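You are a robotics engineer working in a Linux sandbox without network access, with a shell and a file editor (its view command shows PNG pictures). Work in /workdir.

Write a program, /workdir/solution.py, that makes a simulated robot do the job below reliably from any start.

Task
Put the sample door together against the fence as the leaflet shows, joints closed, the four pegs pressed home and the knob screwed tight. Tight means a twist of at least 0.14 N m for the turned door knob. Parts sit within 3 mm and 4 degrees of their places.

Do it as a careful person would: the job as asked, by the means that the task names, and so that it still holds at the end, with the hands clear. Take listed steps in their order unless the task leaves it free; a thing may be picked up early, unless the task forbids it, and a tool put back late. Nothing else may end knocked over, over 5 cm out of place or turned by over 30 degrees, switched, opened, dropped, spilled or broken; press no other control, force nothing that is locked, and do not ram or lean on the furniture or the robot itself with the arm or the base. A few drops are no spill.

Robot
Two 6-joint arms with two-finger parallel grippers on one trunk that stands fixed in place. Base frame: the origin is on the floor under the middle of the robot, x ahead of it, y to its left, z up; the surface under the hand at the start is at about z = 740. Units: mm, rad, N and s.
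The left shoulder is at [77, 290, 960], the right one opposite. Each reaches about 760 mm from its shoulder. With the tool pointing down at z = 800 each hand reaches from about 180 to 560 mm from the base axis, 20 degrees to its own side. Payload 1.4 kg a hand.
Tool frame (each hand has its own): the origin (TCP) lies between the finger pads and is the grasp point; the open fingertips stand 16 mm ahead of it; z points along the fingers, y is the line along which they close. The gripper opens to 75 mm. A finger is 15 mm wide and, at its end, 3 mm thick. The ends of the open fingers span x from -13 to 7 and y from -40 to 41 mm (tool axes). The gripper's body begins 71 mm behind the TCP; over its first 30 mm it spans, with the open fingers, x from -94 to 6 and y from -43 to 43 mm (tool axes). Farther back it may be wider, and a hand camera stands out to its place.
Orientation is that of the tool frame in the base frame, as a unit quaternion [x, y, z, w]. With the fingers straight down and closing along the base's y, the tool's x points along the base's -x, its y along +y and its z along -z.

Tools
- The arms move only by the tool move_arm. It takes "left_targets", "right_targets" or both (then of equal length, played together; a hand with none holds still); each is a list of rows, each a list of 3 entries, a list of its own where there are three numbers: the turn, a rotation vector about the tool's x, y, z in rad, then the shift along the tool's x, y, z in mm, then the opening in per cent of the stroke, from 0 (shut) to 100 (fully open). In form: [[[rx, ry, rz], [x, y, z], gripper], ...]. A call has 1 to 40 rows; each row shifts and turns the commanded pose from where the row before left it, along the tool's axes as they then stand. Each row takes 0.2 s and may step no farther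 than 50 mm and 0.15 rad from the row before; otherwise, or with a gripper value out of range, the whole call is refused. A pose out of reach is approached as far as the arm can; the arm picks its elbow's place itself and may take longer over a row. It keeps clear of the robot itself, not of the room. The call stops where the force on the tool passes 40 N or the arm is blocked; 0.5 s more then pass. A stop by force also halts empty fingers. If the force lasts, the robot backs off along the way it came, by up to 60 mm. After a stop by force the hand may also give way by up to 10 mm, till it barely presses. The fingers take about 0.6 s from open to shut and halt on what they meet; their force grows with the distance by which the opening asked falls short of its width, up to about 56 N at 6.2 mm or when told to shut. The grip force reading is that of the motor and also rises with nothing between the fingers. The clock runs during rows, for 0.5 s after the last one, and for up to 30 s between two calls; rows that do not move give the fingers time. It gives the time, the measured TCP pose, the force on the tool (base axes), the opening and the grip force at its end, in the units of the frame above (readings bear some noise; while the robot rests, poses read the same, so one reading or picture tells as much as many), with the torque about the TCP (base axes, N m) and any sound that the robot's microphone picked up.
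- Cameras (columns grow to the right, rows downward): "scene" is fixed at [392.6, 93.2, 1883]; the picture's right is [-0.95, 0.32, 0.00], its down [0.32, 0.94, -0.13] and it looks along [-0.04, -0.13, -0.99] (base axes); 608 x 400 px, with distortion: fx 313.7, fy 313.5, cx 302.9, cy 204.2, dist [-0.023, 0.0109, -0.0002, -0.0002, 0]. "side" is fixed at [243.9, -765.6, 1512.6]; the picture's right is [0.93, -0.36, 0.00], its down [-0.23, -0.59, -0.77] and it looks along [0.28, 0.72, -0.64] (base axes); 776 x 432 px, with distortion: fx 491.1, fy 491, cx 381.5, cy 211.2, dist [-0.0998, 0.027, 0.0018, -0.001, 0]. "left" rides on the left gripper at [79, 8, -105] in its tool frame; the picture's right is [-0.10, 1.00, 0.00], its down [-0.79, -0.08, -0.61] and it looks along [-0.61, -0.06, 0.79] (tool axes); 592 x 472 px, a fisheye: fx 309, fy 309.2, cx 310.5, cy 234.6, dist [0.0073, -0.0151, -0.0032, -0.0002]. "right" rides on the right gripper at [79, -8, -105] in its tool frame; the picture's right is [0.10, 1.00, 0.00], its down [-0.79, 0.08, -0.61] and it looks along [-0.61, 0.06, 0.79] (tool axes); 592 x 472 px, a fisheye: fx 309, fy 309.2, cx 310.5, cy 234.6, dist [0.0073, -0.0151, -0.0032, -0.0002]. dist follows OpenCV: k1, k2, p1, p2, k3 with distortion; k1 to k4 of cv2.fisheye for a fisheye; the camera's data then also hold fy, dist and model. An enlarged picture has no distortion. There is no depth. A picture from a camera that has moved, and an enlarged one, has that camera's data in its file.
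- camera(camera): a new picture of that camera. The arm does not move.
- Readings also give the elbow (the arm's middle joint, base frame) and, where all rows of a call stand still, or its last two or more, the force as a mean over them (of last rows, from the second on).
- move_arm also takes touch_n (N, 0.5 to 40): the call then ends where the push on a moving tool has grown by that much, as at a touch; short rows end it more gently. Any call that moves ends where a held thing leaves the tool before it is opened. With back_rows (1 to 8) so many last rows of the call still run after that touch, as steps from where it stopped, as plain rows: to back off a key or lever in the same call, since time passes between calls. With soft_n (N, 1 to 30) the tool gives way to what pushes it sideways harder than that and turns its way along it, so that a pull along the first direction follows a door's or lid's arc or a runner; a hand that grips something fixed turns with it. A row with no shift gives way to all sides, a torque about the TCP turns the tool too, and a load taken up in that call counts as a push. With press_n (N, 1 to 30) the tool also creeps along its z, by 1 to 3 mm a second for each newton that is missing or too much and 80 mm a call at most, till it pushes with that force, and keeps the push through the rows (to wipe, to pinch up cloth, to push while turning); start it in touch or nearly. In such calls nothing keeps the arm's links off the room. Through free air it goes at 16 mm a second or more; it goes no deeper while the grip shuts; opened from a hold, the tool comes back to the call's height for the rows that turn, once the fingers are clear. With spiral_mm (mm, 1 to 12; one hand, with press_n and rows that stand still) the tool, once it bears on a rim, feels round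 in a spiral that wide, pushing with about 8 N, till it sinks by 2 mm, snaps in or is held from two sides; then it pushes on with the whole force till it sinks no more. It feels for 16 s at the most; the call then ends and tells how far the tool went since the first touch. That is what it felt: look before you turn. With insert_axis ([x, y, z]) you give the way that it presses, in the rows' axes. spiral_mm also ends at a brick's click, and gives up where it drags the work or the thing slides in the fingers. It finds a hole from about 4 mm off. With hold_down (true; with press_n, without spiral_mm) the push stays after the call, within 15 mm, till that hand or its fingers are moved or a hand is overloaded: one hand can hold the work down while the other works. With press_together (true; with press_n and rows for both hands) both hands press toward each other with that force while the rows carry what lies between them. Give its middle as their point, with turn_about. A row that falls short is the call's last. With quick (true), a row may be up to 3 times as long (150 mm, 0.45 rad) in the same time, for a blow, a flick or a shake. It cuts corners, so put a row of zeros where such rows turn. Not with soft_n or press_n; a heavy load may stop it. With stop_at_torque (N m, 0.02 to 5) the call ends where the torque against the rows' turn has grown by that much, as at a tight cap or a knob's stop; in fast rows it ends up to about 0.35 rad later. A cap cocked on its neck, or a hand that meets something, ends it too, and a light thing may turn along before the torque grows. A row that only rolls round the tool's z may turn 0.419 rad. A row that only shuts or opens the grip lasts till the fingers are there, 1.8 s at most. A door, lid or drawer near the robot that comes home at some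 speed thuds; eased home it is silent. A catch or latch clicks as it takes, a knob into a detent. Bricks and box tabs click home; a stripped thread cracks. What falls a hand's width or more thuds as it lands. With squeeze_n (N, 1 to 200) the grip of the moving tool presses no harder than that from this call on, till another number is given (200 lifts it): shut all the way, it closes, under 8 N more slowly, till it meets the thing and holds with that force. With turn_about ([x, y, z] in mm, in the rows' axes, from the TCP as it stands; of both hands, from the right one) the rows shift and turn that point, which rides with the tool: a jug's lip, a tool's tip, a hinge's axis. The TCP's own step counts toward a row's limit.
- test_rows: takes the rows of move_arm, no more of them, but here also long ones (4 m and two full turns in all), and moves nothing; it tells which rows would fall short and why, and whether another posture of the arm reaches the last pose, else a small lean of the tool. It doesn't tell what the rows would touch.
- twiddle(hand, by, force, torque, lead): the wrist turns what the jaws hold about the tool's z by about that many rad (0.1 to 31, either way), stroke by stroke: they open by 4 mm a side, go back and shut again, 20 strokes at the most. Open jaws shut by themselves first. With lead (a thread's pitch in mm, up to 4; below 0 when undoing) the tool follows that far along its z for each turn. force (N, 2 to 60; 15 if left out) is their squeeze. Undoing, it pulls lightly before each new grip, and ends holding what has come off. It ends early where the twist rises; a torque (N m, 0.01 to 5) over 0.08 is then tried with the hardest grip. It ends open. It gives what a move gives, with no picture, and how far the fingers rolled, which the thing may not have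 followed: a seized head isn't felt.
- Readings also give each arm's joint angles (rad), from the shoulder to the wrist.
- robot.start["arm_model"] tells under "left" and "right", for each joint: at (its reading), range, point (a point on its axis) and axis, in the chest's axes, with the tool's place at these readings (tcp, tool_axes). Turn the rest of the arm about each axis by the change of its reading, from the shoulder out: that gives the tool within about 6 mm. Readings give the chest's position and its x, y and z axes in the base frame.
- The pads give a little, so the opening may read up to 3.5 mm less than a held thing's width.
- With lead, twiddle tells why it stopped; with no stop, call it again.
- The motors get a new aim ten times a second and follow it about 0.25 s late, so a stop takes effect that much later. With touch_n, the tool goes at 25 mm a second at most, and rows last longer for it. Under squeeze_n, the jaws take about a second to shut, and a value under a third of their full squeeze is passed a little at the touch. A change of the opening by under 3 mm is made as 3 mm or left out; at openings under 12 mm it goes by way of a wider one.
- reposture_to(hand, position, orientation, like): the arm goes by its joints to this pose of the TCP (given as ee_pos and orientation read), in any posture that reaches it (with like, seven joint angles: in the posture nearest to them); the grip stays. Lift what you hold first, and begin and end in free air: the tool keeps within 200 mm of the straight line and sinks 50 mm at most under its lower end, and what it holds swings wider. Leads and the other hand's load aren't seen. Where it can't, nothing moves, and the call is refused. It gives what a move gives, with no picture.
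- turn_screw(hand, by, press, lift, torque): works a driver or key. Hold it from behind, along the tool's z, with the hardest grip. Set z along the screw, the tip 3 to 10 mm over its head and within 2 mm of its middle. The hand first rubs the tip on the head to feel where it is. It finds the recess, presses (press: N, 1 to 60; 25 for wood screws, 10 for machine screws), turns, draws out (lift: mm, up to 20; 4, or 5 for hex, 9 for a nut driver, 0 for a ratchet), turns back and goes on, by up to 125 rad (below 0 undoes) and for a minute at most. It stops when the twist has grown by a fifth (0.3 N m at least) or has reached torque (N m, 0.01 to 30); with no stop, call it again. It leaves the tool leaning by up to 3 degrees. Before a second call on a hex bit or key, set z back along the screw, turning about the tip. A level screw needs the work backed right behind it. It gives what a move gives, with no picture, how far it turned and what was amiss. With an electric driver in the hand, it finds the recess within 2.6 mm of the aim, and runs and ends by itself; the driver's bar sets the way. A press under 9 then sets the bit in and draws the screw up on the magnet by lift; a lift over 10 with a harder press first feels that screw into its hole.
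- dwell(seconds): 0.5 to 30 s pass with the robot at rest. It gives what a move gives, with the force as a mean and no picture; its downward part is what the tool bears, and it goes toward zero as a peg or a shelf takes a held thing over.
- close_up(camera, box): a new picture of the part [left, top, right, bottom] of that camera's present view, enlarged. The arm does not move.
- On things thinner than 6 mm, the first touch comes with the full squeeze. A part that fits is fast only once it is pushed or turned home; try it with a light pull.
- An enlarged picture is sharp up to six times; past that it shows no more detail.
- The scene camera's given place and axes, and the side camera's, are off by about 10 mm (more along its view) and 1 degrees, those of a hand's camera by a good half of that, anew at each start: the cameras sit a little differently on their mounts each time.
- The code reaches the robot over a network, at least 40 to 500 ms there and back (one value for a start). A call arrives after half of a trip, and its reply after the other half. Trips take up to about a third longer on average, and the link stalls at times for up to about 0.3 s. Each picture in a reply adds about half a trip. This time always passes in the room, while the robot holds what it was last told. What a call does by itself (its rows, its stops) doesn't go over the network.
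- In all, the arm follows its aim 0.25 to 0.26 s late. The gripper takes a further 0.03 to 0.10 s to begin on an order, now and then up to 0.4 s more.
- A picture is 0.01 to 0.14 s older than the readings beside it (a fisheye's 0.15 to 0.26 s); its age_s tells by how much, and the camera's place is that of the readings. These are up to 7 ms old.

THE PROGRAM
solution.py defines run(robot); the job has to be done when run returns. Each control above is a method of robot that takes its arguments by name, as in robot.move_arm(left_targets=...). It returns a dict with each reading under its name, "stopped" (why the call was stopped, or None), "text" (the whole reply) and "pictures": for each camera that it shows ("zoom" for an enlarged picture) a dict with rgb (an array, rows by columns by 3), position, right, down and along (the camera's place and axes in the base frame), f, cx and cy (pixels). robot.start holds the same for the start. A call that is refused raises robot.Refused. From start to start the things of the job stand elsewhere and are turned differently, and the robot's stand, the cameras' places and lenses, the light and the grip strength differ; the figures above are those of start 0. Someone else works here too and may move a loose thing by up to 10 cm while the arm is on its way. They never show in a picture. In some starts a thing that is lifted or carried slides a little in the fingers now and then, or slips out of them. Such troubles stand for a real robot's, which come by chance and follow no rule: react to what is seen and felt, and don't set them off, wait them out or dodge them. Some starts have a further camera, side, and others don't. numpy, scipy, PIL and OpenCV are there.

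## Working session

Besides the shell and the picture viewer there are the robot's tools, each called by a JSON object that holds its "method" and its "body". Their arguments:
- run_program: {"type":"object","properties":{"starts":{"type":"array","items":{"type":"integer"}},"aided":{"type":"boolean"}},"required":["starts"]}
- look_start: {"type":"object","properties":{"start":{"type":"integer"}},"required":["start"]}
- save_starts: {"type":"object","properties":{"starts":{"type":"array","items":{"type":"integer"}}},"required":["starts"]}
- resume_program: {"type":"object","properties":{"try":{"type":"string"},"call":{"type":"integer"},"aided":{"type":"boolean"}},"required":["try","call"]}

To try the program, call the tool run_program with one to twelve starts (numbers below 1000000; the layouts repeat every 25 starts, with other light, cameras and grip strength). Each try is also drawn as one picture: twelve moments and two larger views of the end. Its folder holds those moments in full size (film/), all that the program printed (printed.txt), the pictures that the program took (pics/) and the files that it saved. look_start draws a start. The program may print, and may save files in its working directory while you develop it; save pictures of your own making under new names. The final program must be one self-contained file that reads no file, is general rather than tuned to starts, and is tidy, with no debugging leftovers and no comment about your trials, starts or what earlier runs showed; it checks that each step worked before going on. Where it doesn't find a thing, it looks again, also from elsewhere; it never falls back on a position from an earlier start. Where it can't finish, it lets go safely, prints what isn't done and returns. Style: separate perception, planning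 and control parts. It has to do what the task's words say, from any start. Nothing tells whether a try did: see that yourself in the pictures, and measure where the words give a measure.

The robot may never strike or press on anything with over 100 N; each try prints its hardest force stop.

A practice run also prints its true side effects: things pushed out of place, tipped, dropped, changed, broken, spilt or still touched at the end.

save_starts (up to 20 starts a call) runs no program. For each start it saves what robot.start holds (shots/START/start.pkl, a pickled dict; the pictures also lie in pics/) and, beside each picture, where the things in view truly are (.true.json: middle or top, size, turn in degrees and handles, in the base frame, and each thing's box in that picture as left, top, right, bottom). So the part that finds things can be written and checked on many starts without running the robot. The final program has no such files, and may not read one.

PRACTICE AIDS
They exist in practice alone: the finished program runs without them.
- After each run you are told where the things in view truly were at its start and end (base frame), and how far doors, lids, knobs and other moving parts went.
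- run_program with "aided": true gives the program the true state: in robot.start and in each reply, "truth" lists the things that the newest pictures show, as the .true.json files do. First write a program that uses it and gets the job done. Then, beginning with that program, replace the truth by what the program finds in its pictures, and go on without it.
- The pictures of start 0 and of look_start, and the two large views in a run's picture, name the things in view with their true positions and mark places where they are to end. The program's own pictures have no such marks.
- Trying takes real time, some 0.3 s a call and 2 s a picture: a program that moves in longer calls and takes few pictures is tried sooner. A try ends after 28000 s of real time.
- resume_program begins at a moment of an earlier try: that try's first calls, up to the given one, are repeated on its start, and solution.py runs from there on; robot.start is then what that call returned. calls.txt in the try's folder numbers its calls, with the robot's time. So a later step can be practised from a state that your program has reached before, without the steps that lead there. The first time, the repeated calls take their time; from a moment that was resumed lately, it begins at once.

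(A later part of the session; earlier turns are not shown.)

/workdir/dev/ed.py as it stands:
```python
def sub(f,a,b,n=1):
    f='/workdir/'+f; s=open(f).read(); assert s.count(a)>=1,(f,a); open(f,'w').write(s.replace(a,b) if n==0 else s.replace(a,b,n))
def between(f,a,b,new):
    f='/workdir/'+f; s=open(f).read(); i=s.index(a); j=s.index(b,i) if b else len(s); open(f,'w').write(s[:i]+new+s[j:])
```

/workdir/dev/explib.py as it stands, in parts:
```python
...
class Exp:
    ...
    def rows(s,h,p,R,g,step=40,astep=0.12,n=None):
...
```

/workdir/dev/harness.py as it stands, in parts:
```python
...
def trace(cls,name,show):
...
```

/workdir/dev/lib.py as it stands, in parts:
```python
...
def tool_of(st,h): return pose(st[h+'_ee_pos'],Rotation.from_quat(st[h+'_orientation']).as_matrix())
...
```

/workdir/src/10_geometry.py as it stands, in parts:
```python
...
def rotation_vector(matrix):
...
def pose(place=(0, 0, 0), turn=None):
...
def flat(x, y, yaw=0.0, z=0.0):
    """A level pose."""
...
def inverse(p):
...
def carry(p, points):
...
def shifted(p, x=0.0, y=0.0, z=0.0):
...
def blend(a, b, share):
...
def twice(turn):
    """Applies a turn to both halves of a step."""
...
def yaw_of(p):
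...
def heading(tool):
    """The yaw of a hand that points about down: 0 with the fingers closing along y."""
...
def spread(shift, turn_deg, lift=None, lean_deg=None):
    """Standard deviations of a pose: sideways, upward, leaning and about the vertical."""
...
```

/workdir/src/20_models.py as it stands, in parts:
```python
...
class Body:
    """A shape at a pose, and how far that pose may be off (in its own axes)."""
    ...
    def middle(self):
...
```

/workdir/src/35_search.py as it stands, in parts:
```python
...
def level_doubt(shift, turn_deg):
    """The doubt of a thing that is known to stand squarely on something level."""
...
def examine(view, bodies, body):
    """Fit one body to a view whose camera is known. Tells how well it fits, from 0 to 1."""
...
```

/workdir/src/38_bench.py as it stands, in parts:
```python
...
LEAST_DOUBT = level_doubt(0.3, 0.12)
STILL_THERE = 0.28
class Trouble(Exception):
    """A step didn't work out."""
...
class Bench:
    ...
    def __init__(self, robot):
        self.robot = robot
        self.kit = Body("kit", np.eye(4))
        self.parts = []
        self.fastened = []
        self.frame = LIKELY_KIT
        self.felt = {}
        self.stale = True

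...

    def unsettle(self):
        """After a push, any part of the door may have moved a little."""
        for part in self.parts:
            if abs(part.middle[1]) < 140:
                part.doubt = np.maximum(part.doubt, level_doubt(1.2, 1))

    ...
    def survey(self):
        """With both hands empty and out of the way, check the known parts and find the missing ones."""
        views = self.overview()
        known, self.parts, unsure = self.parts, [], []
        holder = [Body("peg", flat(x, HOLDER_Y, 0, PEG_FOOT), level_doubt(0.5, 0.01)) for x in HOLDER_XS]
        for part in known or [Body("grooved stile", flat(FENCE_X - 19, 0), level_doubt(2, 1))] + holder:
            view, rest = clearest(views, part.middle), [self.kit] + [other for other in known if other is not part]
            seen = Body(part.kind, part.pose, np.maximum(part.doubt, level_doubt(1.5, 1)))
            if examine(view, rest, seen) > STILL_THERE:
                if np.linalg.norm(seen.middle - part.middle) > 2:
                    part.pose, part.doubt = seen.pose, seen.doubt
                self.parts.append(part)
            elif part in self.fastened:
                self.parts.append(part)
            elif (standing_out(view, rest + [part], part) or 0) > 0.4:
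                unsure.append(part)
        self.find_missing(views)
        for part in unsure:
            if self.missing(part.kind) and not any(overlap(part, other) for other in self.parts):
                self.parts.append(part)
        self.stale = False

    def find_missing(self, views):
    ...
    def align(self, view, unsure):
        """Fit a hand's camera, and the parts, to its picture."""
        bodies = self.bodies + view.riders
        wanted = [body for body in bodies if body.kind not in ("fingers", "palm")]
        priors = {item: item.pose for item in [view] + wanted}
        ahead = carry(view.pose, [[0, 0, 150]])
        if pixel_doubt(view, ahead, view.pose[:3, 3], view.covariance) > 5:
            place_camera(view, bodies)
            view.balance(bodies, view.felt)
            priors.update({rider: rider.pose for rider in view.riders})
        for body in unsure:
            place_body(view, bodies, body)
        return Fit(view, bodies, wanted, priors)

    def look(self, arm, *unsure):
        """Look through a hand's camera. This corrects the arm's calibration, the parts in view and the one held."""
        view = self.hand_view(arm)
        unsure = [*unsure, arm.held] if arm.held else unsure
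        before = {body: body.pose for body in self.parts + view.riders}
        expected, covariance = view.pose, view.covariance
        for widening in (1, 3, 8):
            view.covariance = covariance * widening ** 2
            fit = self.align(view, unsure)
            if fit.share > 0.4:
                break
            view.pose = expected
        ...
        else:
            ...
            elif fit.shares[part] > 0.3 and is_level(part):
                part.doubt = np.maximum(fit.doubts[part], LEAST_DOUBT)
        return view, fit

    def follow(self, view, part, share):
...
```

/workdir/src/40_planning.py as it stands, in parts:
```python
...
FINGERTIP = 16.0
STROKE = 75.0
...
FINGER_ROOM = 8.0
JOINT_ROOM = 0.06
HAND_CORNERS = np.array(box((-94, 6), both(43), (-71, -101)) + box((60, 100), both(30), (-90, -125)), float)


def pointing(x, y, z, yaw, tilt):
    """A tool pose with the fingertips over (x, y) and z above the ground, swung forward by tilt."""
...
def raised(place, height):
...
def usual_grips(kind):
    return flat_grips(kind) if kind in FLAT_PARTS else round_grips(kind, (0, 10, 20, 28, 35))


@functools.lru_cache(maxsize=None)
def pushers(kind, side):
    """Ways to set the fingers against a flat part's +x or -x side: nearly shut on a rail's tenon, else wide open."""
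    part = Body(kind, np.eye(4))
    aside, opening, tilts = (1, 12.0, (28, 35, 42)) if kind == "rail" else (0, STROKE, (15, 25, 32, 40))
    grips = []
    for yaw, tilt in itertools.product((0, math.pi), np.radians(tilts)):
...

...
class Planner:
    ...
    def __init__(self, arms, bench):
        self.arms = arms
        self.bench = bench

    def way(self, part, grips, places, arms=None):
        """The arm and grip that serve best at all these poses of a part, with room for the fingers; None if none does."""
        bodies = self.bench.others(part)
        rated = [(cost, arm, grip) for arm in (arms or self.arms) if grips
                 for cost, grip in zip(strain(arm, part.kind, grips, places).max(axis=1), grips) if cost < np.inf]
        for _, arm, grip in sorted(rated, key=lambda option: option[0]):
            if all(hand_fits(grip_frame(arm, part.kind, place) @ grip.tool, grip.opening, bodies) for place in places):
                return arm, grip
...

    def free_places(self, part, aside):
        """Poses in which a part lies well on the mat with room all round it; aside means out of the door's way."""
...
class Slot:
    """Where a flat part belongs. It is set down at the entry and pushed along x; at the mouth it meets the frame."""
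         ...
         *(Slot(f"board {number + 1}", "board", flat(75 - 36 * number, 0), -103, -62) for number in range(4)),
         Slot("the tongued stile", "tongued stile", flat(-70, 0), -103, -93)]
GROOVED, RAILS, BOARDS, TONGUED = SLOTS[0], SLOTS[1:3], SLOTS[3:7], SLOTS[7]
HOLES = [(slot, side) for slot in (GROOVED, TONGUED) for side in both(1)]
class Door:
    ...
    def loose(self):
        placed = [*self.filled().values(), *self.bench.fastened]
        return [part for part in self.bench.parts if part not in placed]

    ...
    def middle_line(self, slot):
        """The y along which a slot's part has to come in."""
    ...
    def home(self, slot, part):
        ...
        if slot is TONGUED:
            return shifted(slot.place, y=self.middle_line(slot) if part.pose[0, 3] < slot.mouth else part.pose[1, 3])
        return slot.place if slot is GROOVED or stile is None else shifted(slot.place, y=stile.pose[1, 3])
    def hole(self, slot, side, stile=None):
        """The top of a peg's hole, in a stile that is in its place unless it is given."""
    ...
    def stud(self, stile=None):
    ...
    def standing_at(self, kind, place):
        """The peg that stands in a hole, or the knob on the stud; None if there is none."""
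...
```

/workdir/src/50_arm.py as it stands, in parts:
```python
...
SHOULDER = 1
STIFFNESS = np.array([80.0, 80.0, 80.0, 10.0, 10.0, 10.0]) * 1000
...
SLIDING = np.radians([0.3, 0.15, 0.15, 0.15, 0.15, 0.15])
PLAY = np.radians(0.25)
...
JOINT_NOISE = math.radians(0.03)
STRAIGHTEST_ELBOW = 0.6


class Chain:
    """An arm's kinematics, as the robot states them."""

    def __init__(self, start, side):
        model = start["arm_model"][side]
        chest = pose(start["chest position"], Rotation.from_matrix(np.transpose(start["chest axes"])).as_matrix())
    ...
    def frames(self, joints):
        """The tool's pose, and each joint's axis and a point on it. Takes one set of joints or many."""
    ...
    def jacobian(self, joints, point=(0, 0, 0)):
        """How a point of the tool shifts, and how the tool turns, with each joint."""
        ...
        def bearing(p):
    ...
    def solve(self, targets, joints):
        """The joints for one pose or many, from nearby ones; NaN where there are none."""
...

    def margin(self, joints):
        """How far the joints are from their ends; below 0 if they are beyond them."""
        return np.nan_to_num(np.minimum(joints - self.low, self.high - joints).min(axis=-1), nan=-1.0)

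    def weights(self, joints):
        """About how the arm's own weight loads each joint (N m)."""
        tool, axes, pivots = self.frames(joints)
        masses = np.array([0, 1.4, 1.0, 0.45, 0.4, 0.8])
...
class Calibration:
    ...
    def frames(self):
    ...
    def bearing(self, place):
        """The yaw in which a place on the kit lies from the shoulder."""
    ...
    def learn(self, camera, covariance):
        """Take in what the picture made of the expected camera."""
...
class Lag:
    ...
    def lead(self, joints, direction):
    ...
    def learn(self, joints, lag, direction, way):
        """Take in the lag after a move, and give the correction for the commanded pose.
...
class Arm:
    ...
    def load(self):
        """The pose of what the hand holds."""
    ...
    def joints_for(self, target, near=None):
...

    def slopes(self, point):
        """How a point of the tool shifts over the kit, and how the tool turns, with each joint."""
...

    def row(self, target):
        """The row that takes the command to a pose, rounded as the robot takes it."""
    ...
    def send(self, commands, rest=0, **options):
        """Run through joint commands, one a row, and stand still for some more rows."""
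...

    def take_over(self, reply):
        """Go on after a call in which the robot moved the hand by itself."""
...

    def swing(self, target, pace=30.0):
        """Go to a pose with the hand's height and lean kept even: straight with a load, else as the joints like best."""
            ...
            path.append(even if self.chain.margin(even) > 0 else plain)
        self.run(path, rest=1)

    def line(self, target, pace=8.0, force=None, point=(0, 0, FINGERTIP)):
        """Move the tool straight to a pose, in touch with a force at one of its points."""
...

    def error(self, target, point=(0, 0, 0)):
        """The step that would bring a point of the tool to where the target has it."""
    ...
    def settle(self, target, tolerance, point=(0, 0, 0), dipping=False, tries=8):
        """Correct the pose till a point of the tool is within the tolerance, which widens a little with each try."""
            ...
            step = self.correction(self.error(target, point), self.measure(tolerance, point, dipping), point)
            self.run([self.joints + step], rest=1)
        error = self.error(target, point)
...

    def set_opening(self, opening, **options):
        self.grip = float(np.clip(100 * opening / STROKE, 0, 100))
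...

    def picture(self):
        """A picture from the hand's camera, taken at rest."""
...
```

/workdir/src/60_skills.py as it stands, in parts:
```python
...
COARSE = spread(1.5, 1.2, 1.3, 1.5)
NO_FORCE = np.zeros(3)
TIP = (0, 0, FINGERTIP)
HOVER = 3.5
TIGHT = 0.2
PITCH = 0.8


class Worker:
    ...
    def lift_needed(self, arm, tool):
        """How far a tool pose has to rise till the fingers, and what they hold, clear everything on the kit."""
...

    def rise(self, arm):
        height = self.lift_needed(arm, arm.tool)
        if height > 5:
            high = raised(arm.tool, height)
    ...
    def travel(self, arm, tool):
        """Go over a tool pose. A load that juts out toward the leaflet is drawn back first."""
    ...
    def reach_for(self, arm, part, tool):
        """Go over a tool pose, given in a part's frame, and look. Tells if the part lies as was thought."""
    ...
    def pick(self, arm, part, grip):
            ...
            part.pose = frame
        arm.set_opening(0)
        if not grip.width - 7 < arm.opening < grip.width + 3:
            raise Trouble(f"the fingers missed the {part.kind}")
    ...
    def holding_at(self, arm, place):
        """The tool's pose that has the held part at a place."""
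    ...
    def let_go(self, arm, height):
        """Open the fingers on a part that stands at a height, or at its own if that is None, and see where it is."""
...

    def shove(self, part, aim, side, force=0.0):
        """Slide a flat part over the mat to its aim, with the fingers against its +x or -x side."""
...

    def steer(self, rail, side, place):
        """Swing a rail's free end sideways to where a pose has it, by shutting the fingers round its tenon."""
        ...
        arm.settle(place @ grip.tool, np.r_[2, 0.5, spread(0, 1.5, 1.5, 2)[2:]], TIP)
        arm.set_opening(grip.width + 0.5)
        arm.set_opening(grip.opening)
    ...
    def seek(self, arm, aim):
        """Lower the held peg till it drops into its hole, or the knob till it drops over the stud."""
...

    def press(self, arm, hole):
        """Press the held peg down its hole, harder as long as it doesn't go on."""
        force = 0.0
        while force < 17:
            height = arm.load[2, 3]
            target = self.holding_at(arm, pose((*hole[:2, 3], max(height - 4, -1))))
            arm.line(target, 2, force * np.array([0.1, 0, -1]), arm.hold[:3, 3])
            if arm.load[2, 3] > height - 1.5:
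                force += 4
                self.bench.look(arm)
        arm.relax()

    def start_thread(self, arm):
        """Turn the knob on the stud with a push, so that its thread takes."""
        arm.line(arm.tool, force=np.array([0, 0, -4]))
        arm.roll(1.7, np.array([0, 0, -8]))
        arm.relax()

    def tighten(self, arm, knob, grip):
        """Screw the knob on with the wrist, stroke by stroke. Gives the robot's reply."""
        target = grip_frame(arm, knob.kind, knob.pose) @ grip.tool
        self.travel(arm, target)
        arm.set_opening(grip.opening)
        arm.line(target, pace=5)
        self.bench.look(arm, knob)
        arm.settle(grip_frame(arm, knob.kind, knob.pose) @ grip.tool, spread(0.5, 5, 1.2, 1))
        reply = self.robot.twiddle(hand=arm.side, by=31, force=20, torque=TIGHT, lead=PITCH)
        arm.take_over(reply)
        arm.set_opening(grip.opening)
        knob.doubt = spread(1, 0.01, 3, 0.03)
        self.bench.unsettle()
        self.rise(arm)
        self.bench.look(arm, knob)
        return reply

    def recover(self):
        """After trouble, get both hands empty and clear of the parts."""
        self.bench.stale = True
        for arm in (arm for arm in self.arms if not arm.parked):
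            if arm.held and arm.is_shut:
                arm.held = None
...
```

View /tmp/m.png

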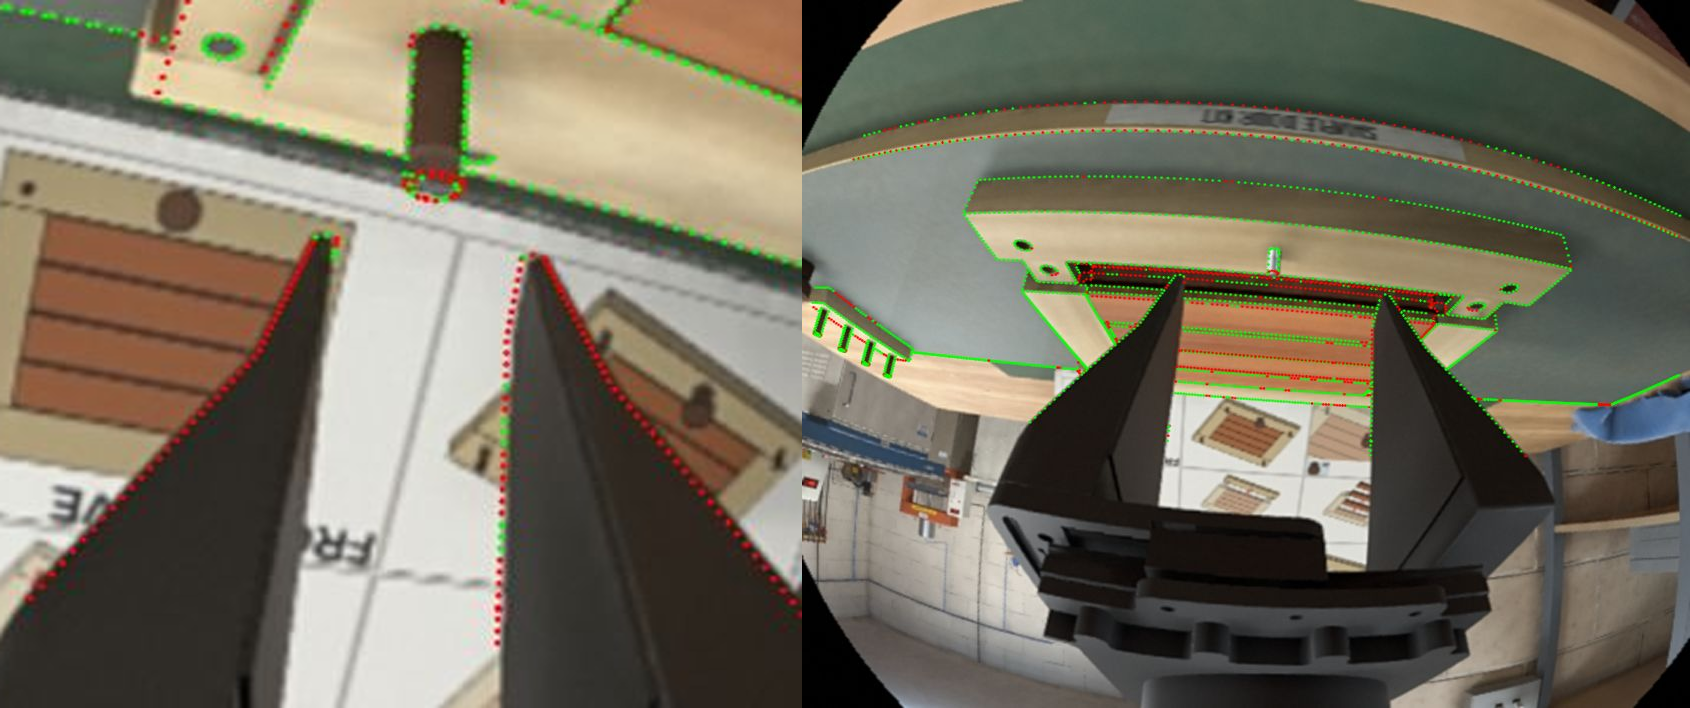

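```bash
cd /workdir && grep -n -B3 -A1 'reach' runs/025_start11/log.txt | cut -c1-330 | head -50; grep -n '=====' runs/025_start11/log.txt | cut -c1-70 | tr '\n' ';'
```

```text
138-[142] swing l (-141.7 0.2 67.4 -0.1 40.0) err (-3.6 -1.2 -2.4 -0.0 -1.9 5.2)
139-[143] look #39 l (-138.5 1.7 68.7 -5.4 38.1) sh 0.72/3370 d(-0.4 0.3 -1.2 0.2 -0.0 -0.1) n1 | board (-103.4 0.1 0.0 -0.0 0.0) 0.76/557 T(0.9 -1.1 -0.0 0.0 0.0)
140-[143] inspect board (-103.4 0.1 0.0 -0.0 0.0)
141:[145] move_arm [('left hand out of reach, approached as far as the arm can', "row 4 (row 4: the arm would meet the robot's body; short by 4.0 mm and 0.0 rad)")]
142:[145] line TROUBLE the left arm stopped short: out of reach
143-[148] line (-141.2 -1.0 67.7 -8.9 37.4) err (0.5 -1.2 8.7 -0.2 -0.5 0.2) F(-0.8 -0.1 -1.3)
--
194-[200] swing l (-140.5 1.1 68.0 -0.3 32.0) err (-2.8 0.6 -3.9 0.4 0.2 0.1)
195-[201] look #50 l (-138.5 0.4 71.5 -0.5 32.2) sh 0.67/3529 d(-0.8 -0.1 -0.4 0.1 -0.0 -0.1) n1 | board (-102.8 1.2 0.0 -0.3 0.0) 0.70/485 T(0.3 -0.2 -0.0 0.0 0.0)
196-[201] inspect board (-102.8 1.2 0.0 -0.3 0.0)
197:[203] move_arm [('left hand out of reach, approached as far as the arm can', "row 4 (row 4: the arm would meet the robot's body; short by 6.0 mm and 0.0 rad)")]
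198:[203] line TROUBLE the left arm stopped short: out of reach
199-[206] swing l (-279.4 532.2 229.8 61.5 2.1) err (0.8 -1.6 6.4 -0.7 -1.3 0.4)
--
246-[256] swing l (-140.5 2.3 68.0 -0.0 32.0) err (-1.6 0.5 -3.5 0.3 0.3 -0.1)
247-[257] look #61 l (-139.7 1.7 70.8 -0.1 32.3) sh 0.67/3360 d(-0.8 -0.1 -0.7 0.2 -0.0 -0.2) n1 | board (-102.8 2.5 0.0 0.1 0.0) 0.68/485 T(0.3 -0.5 -0.0 0.0 0.0)
248-[257] inspect board (-102.8 2.5 0.0 0.1 0.0)
249:[259] move_arm [('left hand out of reach, approached as far as the arm can', "row 4 (row 4: the arm would meet the robot's body; short by 6.0 mm and 0.0 rad)")]
250:[259] line TROUBLE the left arm stopped short: out of reach
251-[262] line (-140.0 1.0 68.0 0.0 32.0) err (0.6 0.7 5.3 0.2 -0.3 0.1) F(-0.8 -0.3 -0.6)
--
306-[322] swing l (-140.0 -1.3 68.0 0.4 32.0) err (-2.5 -1.7 -1.8 0.2 -0.1 -0.1)
307-[323] look #74 l (-138.3 0.6 69.4 0.4 32.0) sh 0.70/2896 d(-0.8 0.2 -0.5 0.2 -0.0 -0.1) n1 | board (-102.2 -0.8 0.0 0.5 0.0) 0.71/485 T(0.7 -1.2 -0.0 0.0 0.0)
308-[323] inspect board (-102.2 -0.8 0.0 0.5 0.0)
309:[325] move_arm [('left hand out of reach, approached as far as the arm can', "row 8 (row 8: the arm would meet the robot's body; short by 5.0 mm and 0.0 rad)")]
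310:[325] line TROUBLE the left arm stopped short: out of reach
311-[328] line (-139.9 -2.2 68.0 0.9 32.1) err (3.1 -4.8 14.0 -1.1 -0.6 0.1) F(0.3 0.6 -1.6)
35:[44] ===== pushing the right rail home t=80 real=120;48:[57] ===== laying the left rail t=103 real=154;99:[106] ===== pushing the left rail home t=207 real=320;112:[119] ===== laying board 1 t=230 real=353;137:[141] ===== pushing board 1 home t=270 real=421;167:[173] ===== laying board 2 t=334 real=530;193:[199] ===== pushing board 2 home t=384 real=606;218:[226] ===== laying board 3 t=440 real=700;245:[255] ===== pushing board 3 home t=494 real=781;271:[284] ===== squaring the rails for board 4 t=551 real=868;279:[294] ===== laying board 4 t=567 real=885;305:[321] ===== pushing board 4 home t=612 real=963;329:[353] ===== squaring the rails for the tongued stile t=673 real=10;337:[364] ===== laying the tongued stile t=690 real=1068;363:[388] ===== pushing the tongued stile home t=741 real=1154;376:[399] ===== pressing peg 1 home t=764 real=1198;504:[593] ===== pressing peg 2 home t=999 real=1742;667:[790] ===== pushing the tongued stile home t=1278 real=2269;678:[799] ===== pressing peg 4 home t=1294 real=2290;757:[895] ===== screwing the knob tight t=1422 real=2526;
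```

```bash
cd /workdir && cat > solution.py <<'E'
import sys; sys.path.insert(0,'/workdir/dev')
from harness import *
import re
def main(robot):
    out=[]; first=True
    for side,s in (('left',1),('right',-1)):
        T0=tool_of(robot.start,side)
        for y,tilt,yaw,z in itertools.product((-60,0,60,140,240),(0,15,25,35,42),(0,-45,45),(761,)):
            xs=list(range(400,179,-10)); P=T0; rows=[]
            for x in xs:
                T=pointing(x,s*y,z,np.radians(s*yaw),np.radians(tilt)); d=inverse(P)@T; P=T
                rows.append([rotation_vector(d[:3,:3]).tolist(),d[:3,3].tolist(),100])
            r=robot.test_rows(**{side+'_targets':rows})
            if first: print(r['text'][:1500]); first=False
            out.append((side,y,tilt,yaw,z,r['text']))
    pickle.dump(out,open('raw.pkl','wb')); pickle.dump(robot.start,open('start.pkl','wb'))
def run(robot): main(robot)
E
```

```text
(no output)
```

{"method": "run_program", "body": {"starts": [11], "aided": true}}

```text
start 11: the program ran to its end; ended at 31 s after 150 calls; force stops 0; side effects: none; picture: runs/026_start11/film.png
truly, at the start (base frame, mm): tongued stile middle [344.0, -325.0, 771.0], turned 90.0 degrees; tenoned rail middle [500.0, -235.0, 766.0], turned -90.0 degrees; tenoned rail middle [500.0, -310.0, 766.0], turned -90.0 degrees; tongued board middle [350.0, 275.0, 766.0], turned -90.0 degrees; tongued board middle [424.0, 275.0, 766.0], turned -90.0 degrees; tongued board middle [498.0, 275.0, 766.0], turned -90.0 degrees; tongued board middle [572.0, 275.0, 766.0], turned -90.0 degrees; walnut peg middle [465.0, -405.0, 776.0], turned 0.0 degrees; walnut peg middle [503.0, -405.0, 776.0], turned 0.0 degrees; walnut peg middle [541.0, -405.0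, 776.0], turned 0.0 degrees; walnut peg middle [579.0, -405.0, 776.0], turned 0.0 degrees; turned door knob middle [413.0, -386.0, 771.0], turned -163.0 degrees; sample door kit board middle [460.0, -30.0, 755.0], turned -90.0 degrees; grooved stile middle [572.0, -30.0, 766.0], turned -90.0 degrees
truly, at the end (base frame, mm): tongued stile middle [344.0, -325.0, 771.0], turned 90.0 degrees; tenoned rail middle [500.0, -235.0, 766.0], turned -90.0 degrees; tenoned rail middle [500.0, -310.0, 766.0], turned -90.0 degrees; tongued board middle [350.0, 275.0, 766.0], turned -90.0 degrees; tongued board middle [424.0, 275.0, 766.0], turned -90.0 degrees; tongued board middle [498.0, 275.0, 766.0], turned -90.0 degrees; tongued board middle [572.0, 275.0, 766.0], turned -90.0 degrees; walnut peg middle [465.0, -405.0, 776.0], turned 0.0 degrees; walnut peg middle [503.0, -405.0, 776.0], turned 0.0 degrees; walnut peg middle [541.0, -405.0, 776.0], turned 0.0 degrees; walnut peg middle [579.0, -405.0, 776.0], turned 0.0 degrees; turned door knob middle [413.0, -386.0, 771.0], turned -163.0 degrees; sample door kit board middle [460.0, -30.0, 755.0], turned -90.0 degrees; grooved stile middle [572.0, -30.0, 766.0], turned -90.0 degrees
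every row is in reach
```

```bash
cd /workdir && python3 - <<'E'
import pickle,re
o=pickle.load(open('runs/026_start11/raw.pkl','rb'))
print([t for *_,t in o if 'body' in t][3][:900])
import collections
tab=collections.defaultdict(list)
for side,y,tilt,yaw,z,t in o:
    m=[int(a) for a in re.findall(r"row (\d+): the arm would meet",t)]
    other=set(re.findall(r"row \d+: ([^;(]*)",t))
    tab[side,yaw,y].append(f'{410-10*min(m) if m else 0:4d}'+('*' if any('meet' not in q for q in other) else ' '))
for k,v in sorted(tab.items()): print(k,' '.join(v))
E
```

```text
left hand would fall short: row 16, 17, 18, 19, 20, 21, 22, 23 (row 16: the arm would meet the robot's body; short by 6.0 mm and 0.0 rad; no clear posture reaches the last pose from here)
('left', -45, -60)    0*  240   260   270   280 
('left', -45, 0)  210   240   260   270   280 
('left', -45, 60)  210   240   260   270   280 
('left', -45, 140)  210   240   260   270   280 
('left', -45, 240)  210   240   260   270   280 
('left', 0, -60)    0   270   310   320   330 
('left', 0, 0)    0   270   310   320   330 
('left', 0, 60)    0   270   310   320   330 
('left', 0, 140)    0   270   310   320   330 
('left', 0, 240)  180   270   310   320   330 
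('left', 45, -60)  200   250   280   290     0*
('left', 45, 0)  200   250   280   290   290 
('left', 45, 60)  200   250   280   290   290 
('left', 45, 140)  200   250   280   290   290 
('left', 45, 240)  200   250   280   290   290 
('right', -45, -60)  400   400   400   400   400 
('right', -45, 0)  400   400   400   370   300 
('right', -45, 60)  360   280   260   270   280 
('right', -45, 140)  210   240   260   270   280 
('right', -45, 240)  210   240   260   270   280 
('right', 0, -60)  400   400   400   400   400 
('right', 0, 0)  370   400   400   400   400 
('right', 0, 60)  210   280   320   340   350 
('right', 0, 140)    0   270   310   320   320 
('right', 0, 240)  180   270   310   320   320 
('right', 45, -60)  400   400   400   400   400 
('right', 45, 0)  360   400   400   400   400 
('right', 45, 60)  210   260   400   400   400 
('right', 45, 140)  200   250   280   290   290 
('right', 45, 240)  200   250   280   290   290 
```

```bash
cd /workdir && cp -r src /tmp/src_025
python3 - <<'E'
import sys; sys.path.insert(0,'dev')
from ed import *
A='src/50_arm.py'
sub(A,'STRAIGHTEST_ELBOW = 0.6\n','STRAIGHTEST_ELBOW = 0.6\nLENS = (79, 0, -105, 1)\nBASE_FRONT = 195.0\nBASE_TOP = 865.0\nTIP = (0, 0, FINGERTIP)\nNO_FORCE = np.zeros(3)\nFULL_SQUEEZE = 200\n')
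between(A,'    def margin(self, joints):','    def weights','''    def margin(self, joints):
        """How far the joints are from their ends, and the hand's camera from the robot's base; below 0 if beyond."""
        lens = self.place(joints) @ LENS
        clear = np.maximum(lens[..., 0] - BASE_FRONT, lens[..., 2] - BASE_TOP) / 150
        return np.nan_to_num(np.minimum(np.minimum(joints - self.low, self.high - joints).min(axis=-1), clear), nan=-1.0)

''')
between(A,'    def slopes(self, point):','    def row(','''    def slopes(self, point, joints=None):
        """How a point of the tool shifts over the kit, and how the tool turns, with each joint."""
        slopes = self.chain.jacobian(self.joints if joints is None else joints, point)
        return twice(self.calibration.frames()[0][:3, :3].T) @ slopes

    def plunge(self, point):
        """Where a point of the tool goes for each mm of height as the shoulder alone turns."""
        way = self.slopes(point)[:3, SHOULDER]
        return way / way[2]

    def leaning(self, joints, force, point):
        """By how much the joints have to be led so that a point of the tool pushes with a force (and a torque, N mm)."""
        return self.slopes(point, joints)[:len(force)].T @ force / STIFFNESS

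    def twist(self):
        """The torque (N m) that the last joint exerts beyond its friction, after it has turned forward."""
        return STIFFNESS[5] * (self.command - self.joints - self.lag.lead(self.joints, 1))[5] / 1000

''')
between(A,'    def take_over(','    def swing(','''    def run(self, path, force=None, point=TIP):
        """Follow a path of joint readings. Each joint that is to move is led by its lag, the others rest in the middle.

        A move in touch has a force, with which a point of the tool pushes.
        """
        stops = np.vstack([self.joints, *path])
        directions = np.sign(np.diff(stops, axis=0)) * (np.abs(np.diff(stops, axis=0)) > 1e-5)
        if len(path) > 1:
            path, directions = stops, np.vstack([directions[0], directions])
        self.send([joints + self.lag.lead(joints, direction) + (0 if force is None else self.leaning(joints, force, point))
                   for joints, direction in zip(path, directions)], rest=1)
        moved = (self.joints - np.where(directions[-1] > 0, stops.min(axis=0), stops.max(axis=0))) * directions[-1]
        self.play = np.where(moved > 2 * PLAY, directions[-1], self.play)
        if force is None:
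            slid, way = np.where(moved > SLIDING, directions[-1], 0), float(np.linalg.norm(self.joints - stops[0]))
            self.commanded = self.lag.learn(self.joints, self.command - self.joints, slid, way) @ self.commanded
            self.command = self.chain.solve(self.commanded, self.command)

''')
sub(A,'        self.run(path, rest=1)\n','        self.run(path)\n')
between(A,'    def line(','    def error(','''    def trace(self, targets, force=None, point=TIP):
        path = [self.joints]
        for target in targets:
            path.append(self.joints_for(target, path[-1]))
        self.run(path[1:], force, point)

    def line(self, target, pace=8.0, force=None, point=TIP):
        """Move the tool straight to a pose."""
        start = self.tool
        whole = gap(start, target)
        count = int(max(np.linalg.norm(whole[:3]), 150 * np.linalg.norm(whole[3:])) / pace) + 1
        self.trace([blend(start, target, share) for share in np.arange(1, count + 1) / count], force, point)

    def orbit(self, centre, angle, rise=0.0, force=None):
        """Turn the tool about the vertical through a point, and raise it on the way."""
        start, count = self.tool, int(abs(angle) / 0.11) + 1
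        self.trace([flat(*centre[:2], share * angle, share * rise) @ shifted(start, *-centre[:2])
                    for share in np.arange(1, count + 1) / count], force, carry(inverse(start), centre))

    def dip(self, depth, point):
        """Lower a point of the tool by the shoulder alone. That way is exact, as no other joint slips."""
        step = np.eye(6)[SHOULDER] * -depth / self.slopes(point)[2, SHOULDER]
        self.run([self.joints + step * share for share in (0.33, 0.67, 1)], NO_FORCE)

    def relax(self):
        self.run([self.joints], NO_FORCE)

''')
sub(A,'self.run([self.joints + step], rest=1)','self.run([self.joints + step])')
between(A,'    def set_opening(','    def picture(','''    def set_opening(self, opening):
        self.grip = float(np.clip(100 * opening / STROKE, 0, 100))
        self.send([], 2)

    def shut(self, squeeze=FULL_SQUEEZE):
        self.grip = 0.0
        self.send([], 2, squeeze_n=squeeze)

''')

B='src/38_bench.py'
sub(B,"        self.fastened = []\n","        self.built_in = set()\n        self.ties = {}\n")
sub(B,'''    def unsettle(self):''','''    def tie(self, part, host, place):
        """A part that sits fast on another is no longer judged by itself: it goes where its host goes."""
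        self.built_in.add(part)
        self.ties[part] = host, inverse(host.pose) @ place
        self.move_tied()

    def move_tied(self):
        for part, (host, place) in self.ties.items():
            part.pose = host.pose @ place

    def unsettle(self):''')
sub(B,'''            if examine(view, rest, seen) > STILL_THERE:
                if np''','''            if part not in self.ties and examine(view, rest, seen) > STILL_THERE:
                if np''')
sub(B,"elif part in self.fastened:","elif part in self.built_in:")
sub(B,"        self.find_missing(views)\n        for part in unsure:","        self.move_tied()\n        self.find_missing(views)\n        for part in unsure:")
sub(B,'''wanted = [body for body in bodies if body.kind not in ("fingers", "palm")]''','''wanted = [body for body in bodies if body.kind not in ("fingers", "palm") and body not in self.ties]''')
sub(B,'''        for part in self.parts:
            if fit.counts[part] > 100''','''        for part in (part for part in self.parts if part not in self.ties):
            if fit.counts[part] > 100''')
sub(B,"                part.doubt = np.maximum(fit.doubts[part], LEAST_DOUBT)\n","                part.doubt = np.maximum(fit.doubts[part], LEAST_DOUBT)\n        self.move_tied()\n")

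P='src/40_planning.py'
sub(P,'''def pushers(kind, side):
    """Ways to set the fingers against a flat part's +x or -x side: nearly shut on a rail's tenon, else wide open."""
    part = Body(kind, np.eye(4))
    aside, opening, tilts = (1, 12.0, (28, 35, 42)) if kind == "rail" else (0, STROKE, (15, 25, 32, 40))
''','''def pushers(kind, side, along=0):
    """Ways to set the fingers against a flat part's +x or -x side: nearly shut on a rail's tenon, else wide open."""
    part = Body(kind, np.eye(4))
    aside, opening, tilts = (1, 12.0, (28, 35, 42)) if kind == "rail" else (along, STROKE, (15, 20, 25, 32, 40))
''')
sub(P,'(0, 10, 20, 28, 35))','(0, TURNING_TILT, 20, 28, 35))')
sub(P,'JOINT_ROOM = 0.06\n','JOINT_ROOM = 0.06\nTURNING_TILT = 12\n')
sub(P,'Slot("the tongued stile", "tongued stile", flat(-70, 0), -103, -93)]','Slot("the tongued stile", "tongued stile", flat(-70, 0), -112, -97)]')
sub(P,'''    def free_places(self''','''    def sweep(self, arm, knob, tool):
        """The headings between which a hand can turn a knob: its left and right ends."""
        yaws = arm.calibration.bearing(knob) + np.radians(np.arange(-130, 131, 5))
        margins = arm.calibration.margins(np.array([flat(*knob[:2, 3], yaw, knob[2, 3]) @ tool for yaw in yaws]))
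        runs = [list(run) for good, run in itertools.groupby(range(len(yaws)), lambda i: margins[i] > 0.12) if good]
        longest = max(runs, key=len, default=[0])
        return yaws[longest[-1]], yaws[longest[0]]

    def free_places(self''')
sub(P,'''        self.bench = bench

    def filled(self):
        """The part in each slot, or on its way in, up to the first empty slot."""
        parts = {}
''','''        self.bench = bench
        self.pegged = None

    def filled(self):
        """The part in each slot, or on its way in, up to the first empty slot."""
        if self.pegged:
            return self.pegged
        parts = {}
''')
sub(P,'''        placed = [*self.filled().values(), *self.bench.fastened]
''','''        filled = self.filled()
        placed = [*filled.values(), *self.bench.built_in]
        if TONGUED in filled:
            placed += [self.standing_at("peg", self.hole(slot, side, filled[slot])) for slot, side in HOLES]
            placed.append(self.standing_at("knob", self.stud(filled[TONGUED])))
''')
sub(P,'''            return shifted(slot.place, y=self.middle_line(slot) if part.pose[0, 3] < slot.mouth else part.pose[1, 3])''','''            return shifted(slot.place, y=self.middle_line(slot) if part.pose[0, 3] < slot.mouth + 12 else part.pose[1, 3])''')

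S='src/60_skills.py'
sub(S,'NO_FORCE = np.zeros(3)\nTIP = (0, 0, FINGERTIP)\nHOVER = 3.5\nTIGHT = 0.2\nPITCH = 0.8\n','UP = np.array([0.0, 0.0, 1.0])\nHOVER = 3.5\nSLIDING_FORCE = 0.6\nTIGHT = 0.3\nPITCH = 1.0\nSLIPPING_SQUEEZE = 6\n')
sub(S,'''        height = self.lift_needed(arm, arm.tool)
        if height > 5:''','''        if arm.held and self.lift_needed(arm, arm.tool) > 30:
            self.lift_off(arm)
        height = self.lift_needed(arm, arm.tool)
        if height > 5:''')
sub(S,'''    def rise(self, arm):''','''    def lift_off(self, arm):
        """Lift a held part a little. A peg that sits tight in its holder is pulled; anything else that sticks is left."""
        start = arm.tool
        in_holder = arm.held.kind == "peg" and abs(arm.load[1, 3] - HOLDER_Y) < 10
        for pull in (0, 5, 10, 15) if in_holder else (0,):
            arm.line(raised(start, 20), 7, pull * UP, arm.hold[:3, 3])
            if arm.tool[2, 3] > start[2, 3] + 9:
                return
        kind = arm.held.kind
        arm.line(start, force=NO_FORCE)
        self.let_go(arm, None)
        raise Trouble(f"the {kind} is stuck")

    def rise(self, arm):''')
sub(S,'''        arm.set_opening(0)
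        if not grip.width''','''        arm.shut()
        if not grip.width''')
sub(S,"arm.set_opening(grip.width + 0.5)","arm.set_opening(grip.width - 0.5)")
between(S,'    def shove(','    def steer(','''    def get_behind(self, part, aim, side, along):
        """Set the fingers just off a flat part's +x or -x side. Gives the arm and its tool's pose in the part's frame."""
        back = flat(6 * side, 0)
        for _ in range(3):
            way = self.planner.way(part, pushers(part.kind, side, along), [part.pose @ back, aim()])
            if way is None:
                raise Trouble(f"no hand can push the {part.kind}")
            arm, grip = way
            if self.reach_for(arm, part, back @ grip.tool):
                arm.set_opening(grip.opening)
                start = part.pose @ back
                arm.line(start @ grip.tool, pace=6)
                arm.settle(start @ grip.tool, spread(1.2, 1, 1.3, 1.5), TIP)
                return arm, shifted(grip.tool, y=-arm.error(start @ grip.tool, TIP)[:3] @ start[:3, 1])
        raise Trouble(f"the {part.kind} doesn't stay where it is seen")

    def note_push(self, arm, part, tool):
        reached = arm.tool @ inverse(tool)
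        part.pose, part.doubt = flat(*reached[:2, 3], yaw_of(reached)), level_doubt(2.5, 2)
        self.bench.unsettle()

    def guide(self, arm, part, aim, tool, mouth):
        """Push a stile over the tips of both tenons by short steps, looking after each to keep it on its line.

        Gives the tool's pose in the stile's frame as corrected, and whether the stile went on squarely.
        """
        x = part.pose[0, 3] - 2
        for _ in range(12):
            x = min(x + 4, part.pose[0, 3] + 8)
            tool = shifted(tool, y=float(np.clip(aim()[1, 3] - part.pose[1, 3], -3, 3)))
            arm.line(flat(x, part.pose[1, 3]) @ tool, 3, np.array([SLIDING_FORCE, 0, 0]))
            before = part.pose
            self.note_push(arm, part, tool)
            part.pose = flat(max(before[0, 3], part.pose[0, 3]), before[1, 3])
            self.bench.look(arm, part)
            if part.pose[0, 3] > mouth + 6 or (part.pose[0, 3] > mouth and abs(yaw_of(part.pose)) > 0.025):
                break
        return tool, abs(yaw_of(part.pose)) < 0.025

    def shove(self, part, aim, side, force=0.0, along=0, mouth=None):
        """Slide a flat part over the mat to its aim, with the fingers against its +x or -x side."""
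        arm, tool = self.get_behind(part, aim, side, along)
        square = True
        if mouth is not None:
            tool, square = self.guide(arm, part, aim, tool, mouth)
        if square:
            start, place = part.pose, aim()
            direction = -side * place[:3, 0]
            length = np.linalg.norm(gap(start, place)[:3])
            for way in [*np.arange(10, length - 4, 20), length]:
                target = blend(start, place, way / max(length, 1e-6)) @ tool
                arm.line(target, 5, NO_FORCE)
                short = arm.error(target, TIP)[:3] @ direction
                if short > 7:
                    break
            if force:
                arm.line(shifted(target, *(direction * (1 - short))), 5, force * direction)
            self.note_push(arm, part, tool)
        arm.line(raised(part.pose @ flat(6 * side, 0) @ tool, 4), force=NO_FORCE)
        self.rise(arm)
        self.bench.look(arm, part)

''')
between(S,'    def press(','    def recover(','''    def press(self, arm, hole):
        """Press the held peg down its hole, harder as long as it doesn't go on. Gives the height of its foot."""
        force = 0.0
        while force < 17:
            height = arm.load[2, 3]
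            target = self.holding_at(arm, pose((*hole[:2, 3], max(height - 4, -1))))
            arm.line(target, 2, force * np.array([0.1, 0, -1]), arm.hold[:3, 3])
            if arm.load[2, 3] > height - 1.5:
                force += 4
        arm.relax()
        self.bench.unsettle()
        self.bench.look(arm)
        return arm.load[2, 3]

    def start_thread(self, arm, stud):
        """Set the held knob on the stud and turn it with a push, so that its thread takes."""
        tool = flat(0, 0, -heading(inverse(arm.hold))) @ inverse(arm.hold)
        first, last = self.planner.sweep(arm, stud(), tool)
        arm.hold = inverse(flat(0, 0, first - arm.calibration.bearing(stud())) @ tool)
        self.seek(arm, stud)
        arm.line(arm.tool, force=-4 * UP, point=arm.hold[:3, 3])
        arm.orbit(arm.load[:3, 3], last - first, force=-8 * UP)
        arm.relax()
        self.bench.unsettle()
        self.bench.look(arm)
        if arm.load[2, 3] > STUD_TOP - 4:
            raise Trouble("the knob hasn't gone down over the stud")
        self.let_go(arm, None)

    def close_on(self, arm, knob, stud, tool, squeeze):
        """Look at the knob between the open fingers, and shut them on it."""
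        knob.pose, knob.doubt = pose((*stud()[:2, 3], knob.pose[2, 3])), spread(0.7, 0.01, 1.5, 0.03)
        self.bench.unsettle()
        self.bench.look(arm, knob)
        target = flat(*knob.pose[:2, 3], heading(arm.tool), knob.pose[2, 3]) @ tool
        arm.settle(target, spread(1, 10, 1.3, 1.5))
        arm.shut(squeeze)
        if not 24 < arm.opening < 34:
            raise Trouble("the fingers missed the knob")

    def screw(self, arm, knob, stud, grip):
        """Screw the knob down, stroke by stroke, in a grip that slips where it comes to its seat. Then tighten it."""
        first, last = self.planner.sweep(arm, knob.pose, grip.tool)
        target = flat(*knob.pose[:2, 3], first, knob.pose[2, 3]) @ grip.tool
        self.travel(arm, target)
        arm.set_opening(grip.opening)
        self.bench.look(arm)
        arm.line(target, pace=5)
        for _ in range(30):
            self.close_on(arm, knob, stud, grip.tool, SLIPPING_SQUEEZE)
            arm.orbit(knob.pose[:3, 3], last - first, PITCH * (last - first) / math.tau, -3 * UP)
            seated = arm.twist() > 0.08
            arm.relax()
            arm.set_opening(grip.opening)
            arm.orbit(knob.pose[:3, 3], (first - last) * (0.5 if seated else 1))
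            if seated:
                break

    def tighten(self, arm, knob, stud, grip):
        """Twist the knob in the hardest grip till it no longer gives. Tells if that came about."""
        self.close_on(arm, knob, stud, grip.tool, FULL_SQUEEZE)
        for _ in range(40):
            arm.orbit(knob.pose[:3, 3], -0.002, force=np.array([0, 0, -5, 0, 0, -1000 * TIGHT]))
            if arm.twist() > 0.8 * TIGHT:
                return True
        return False

''')
E
```

```text
(no output)
```

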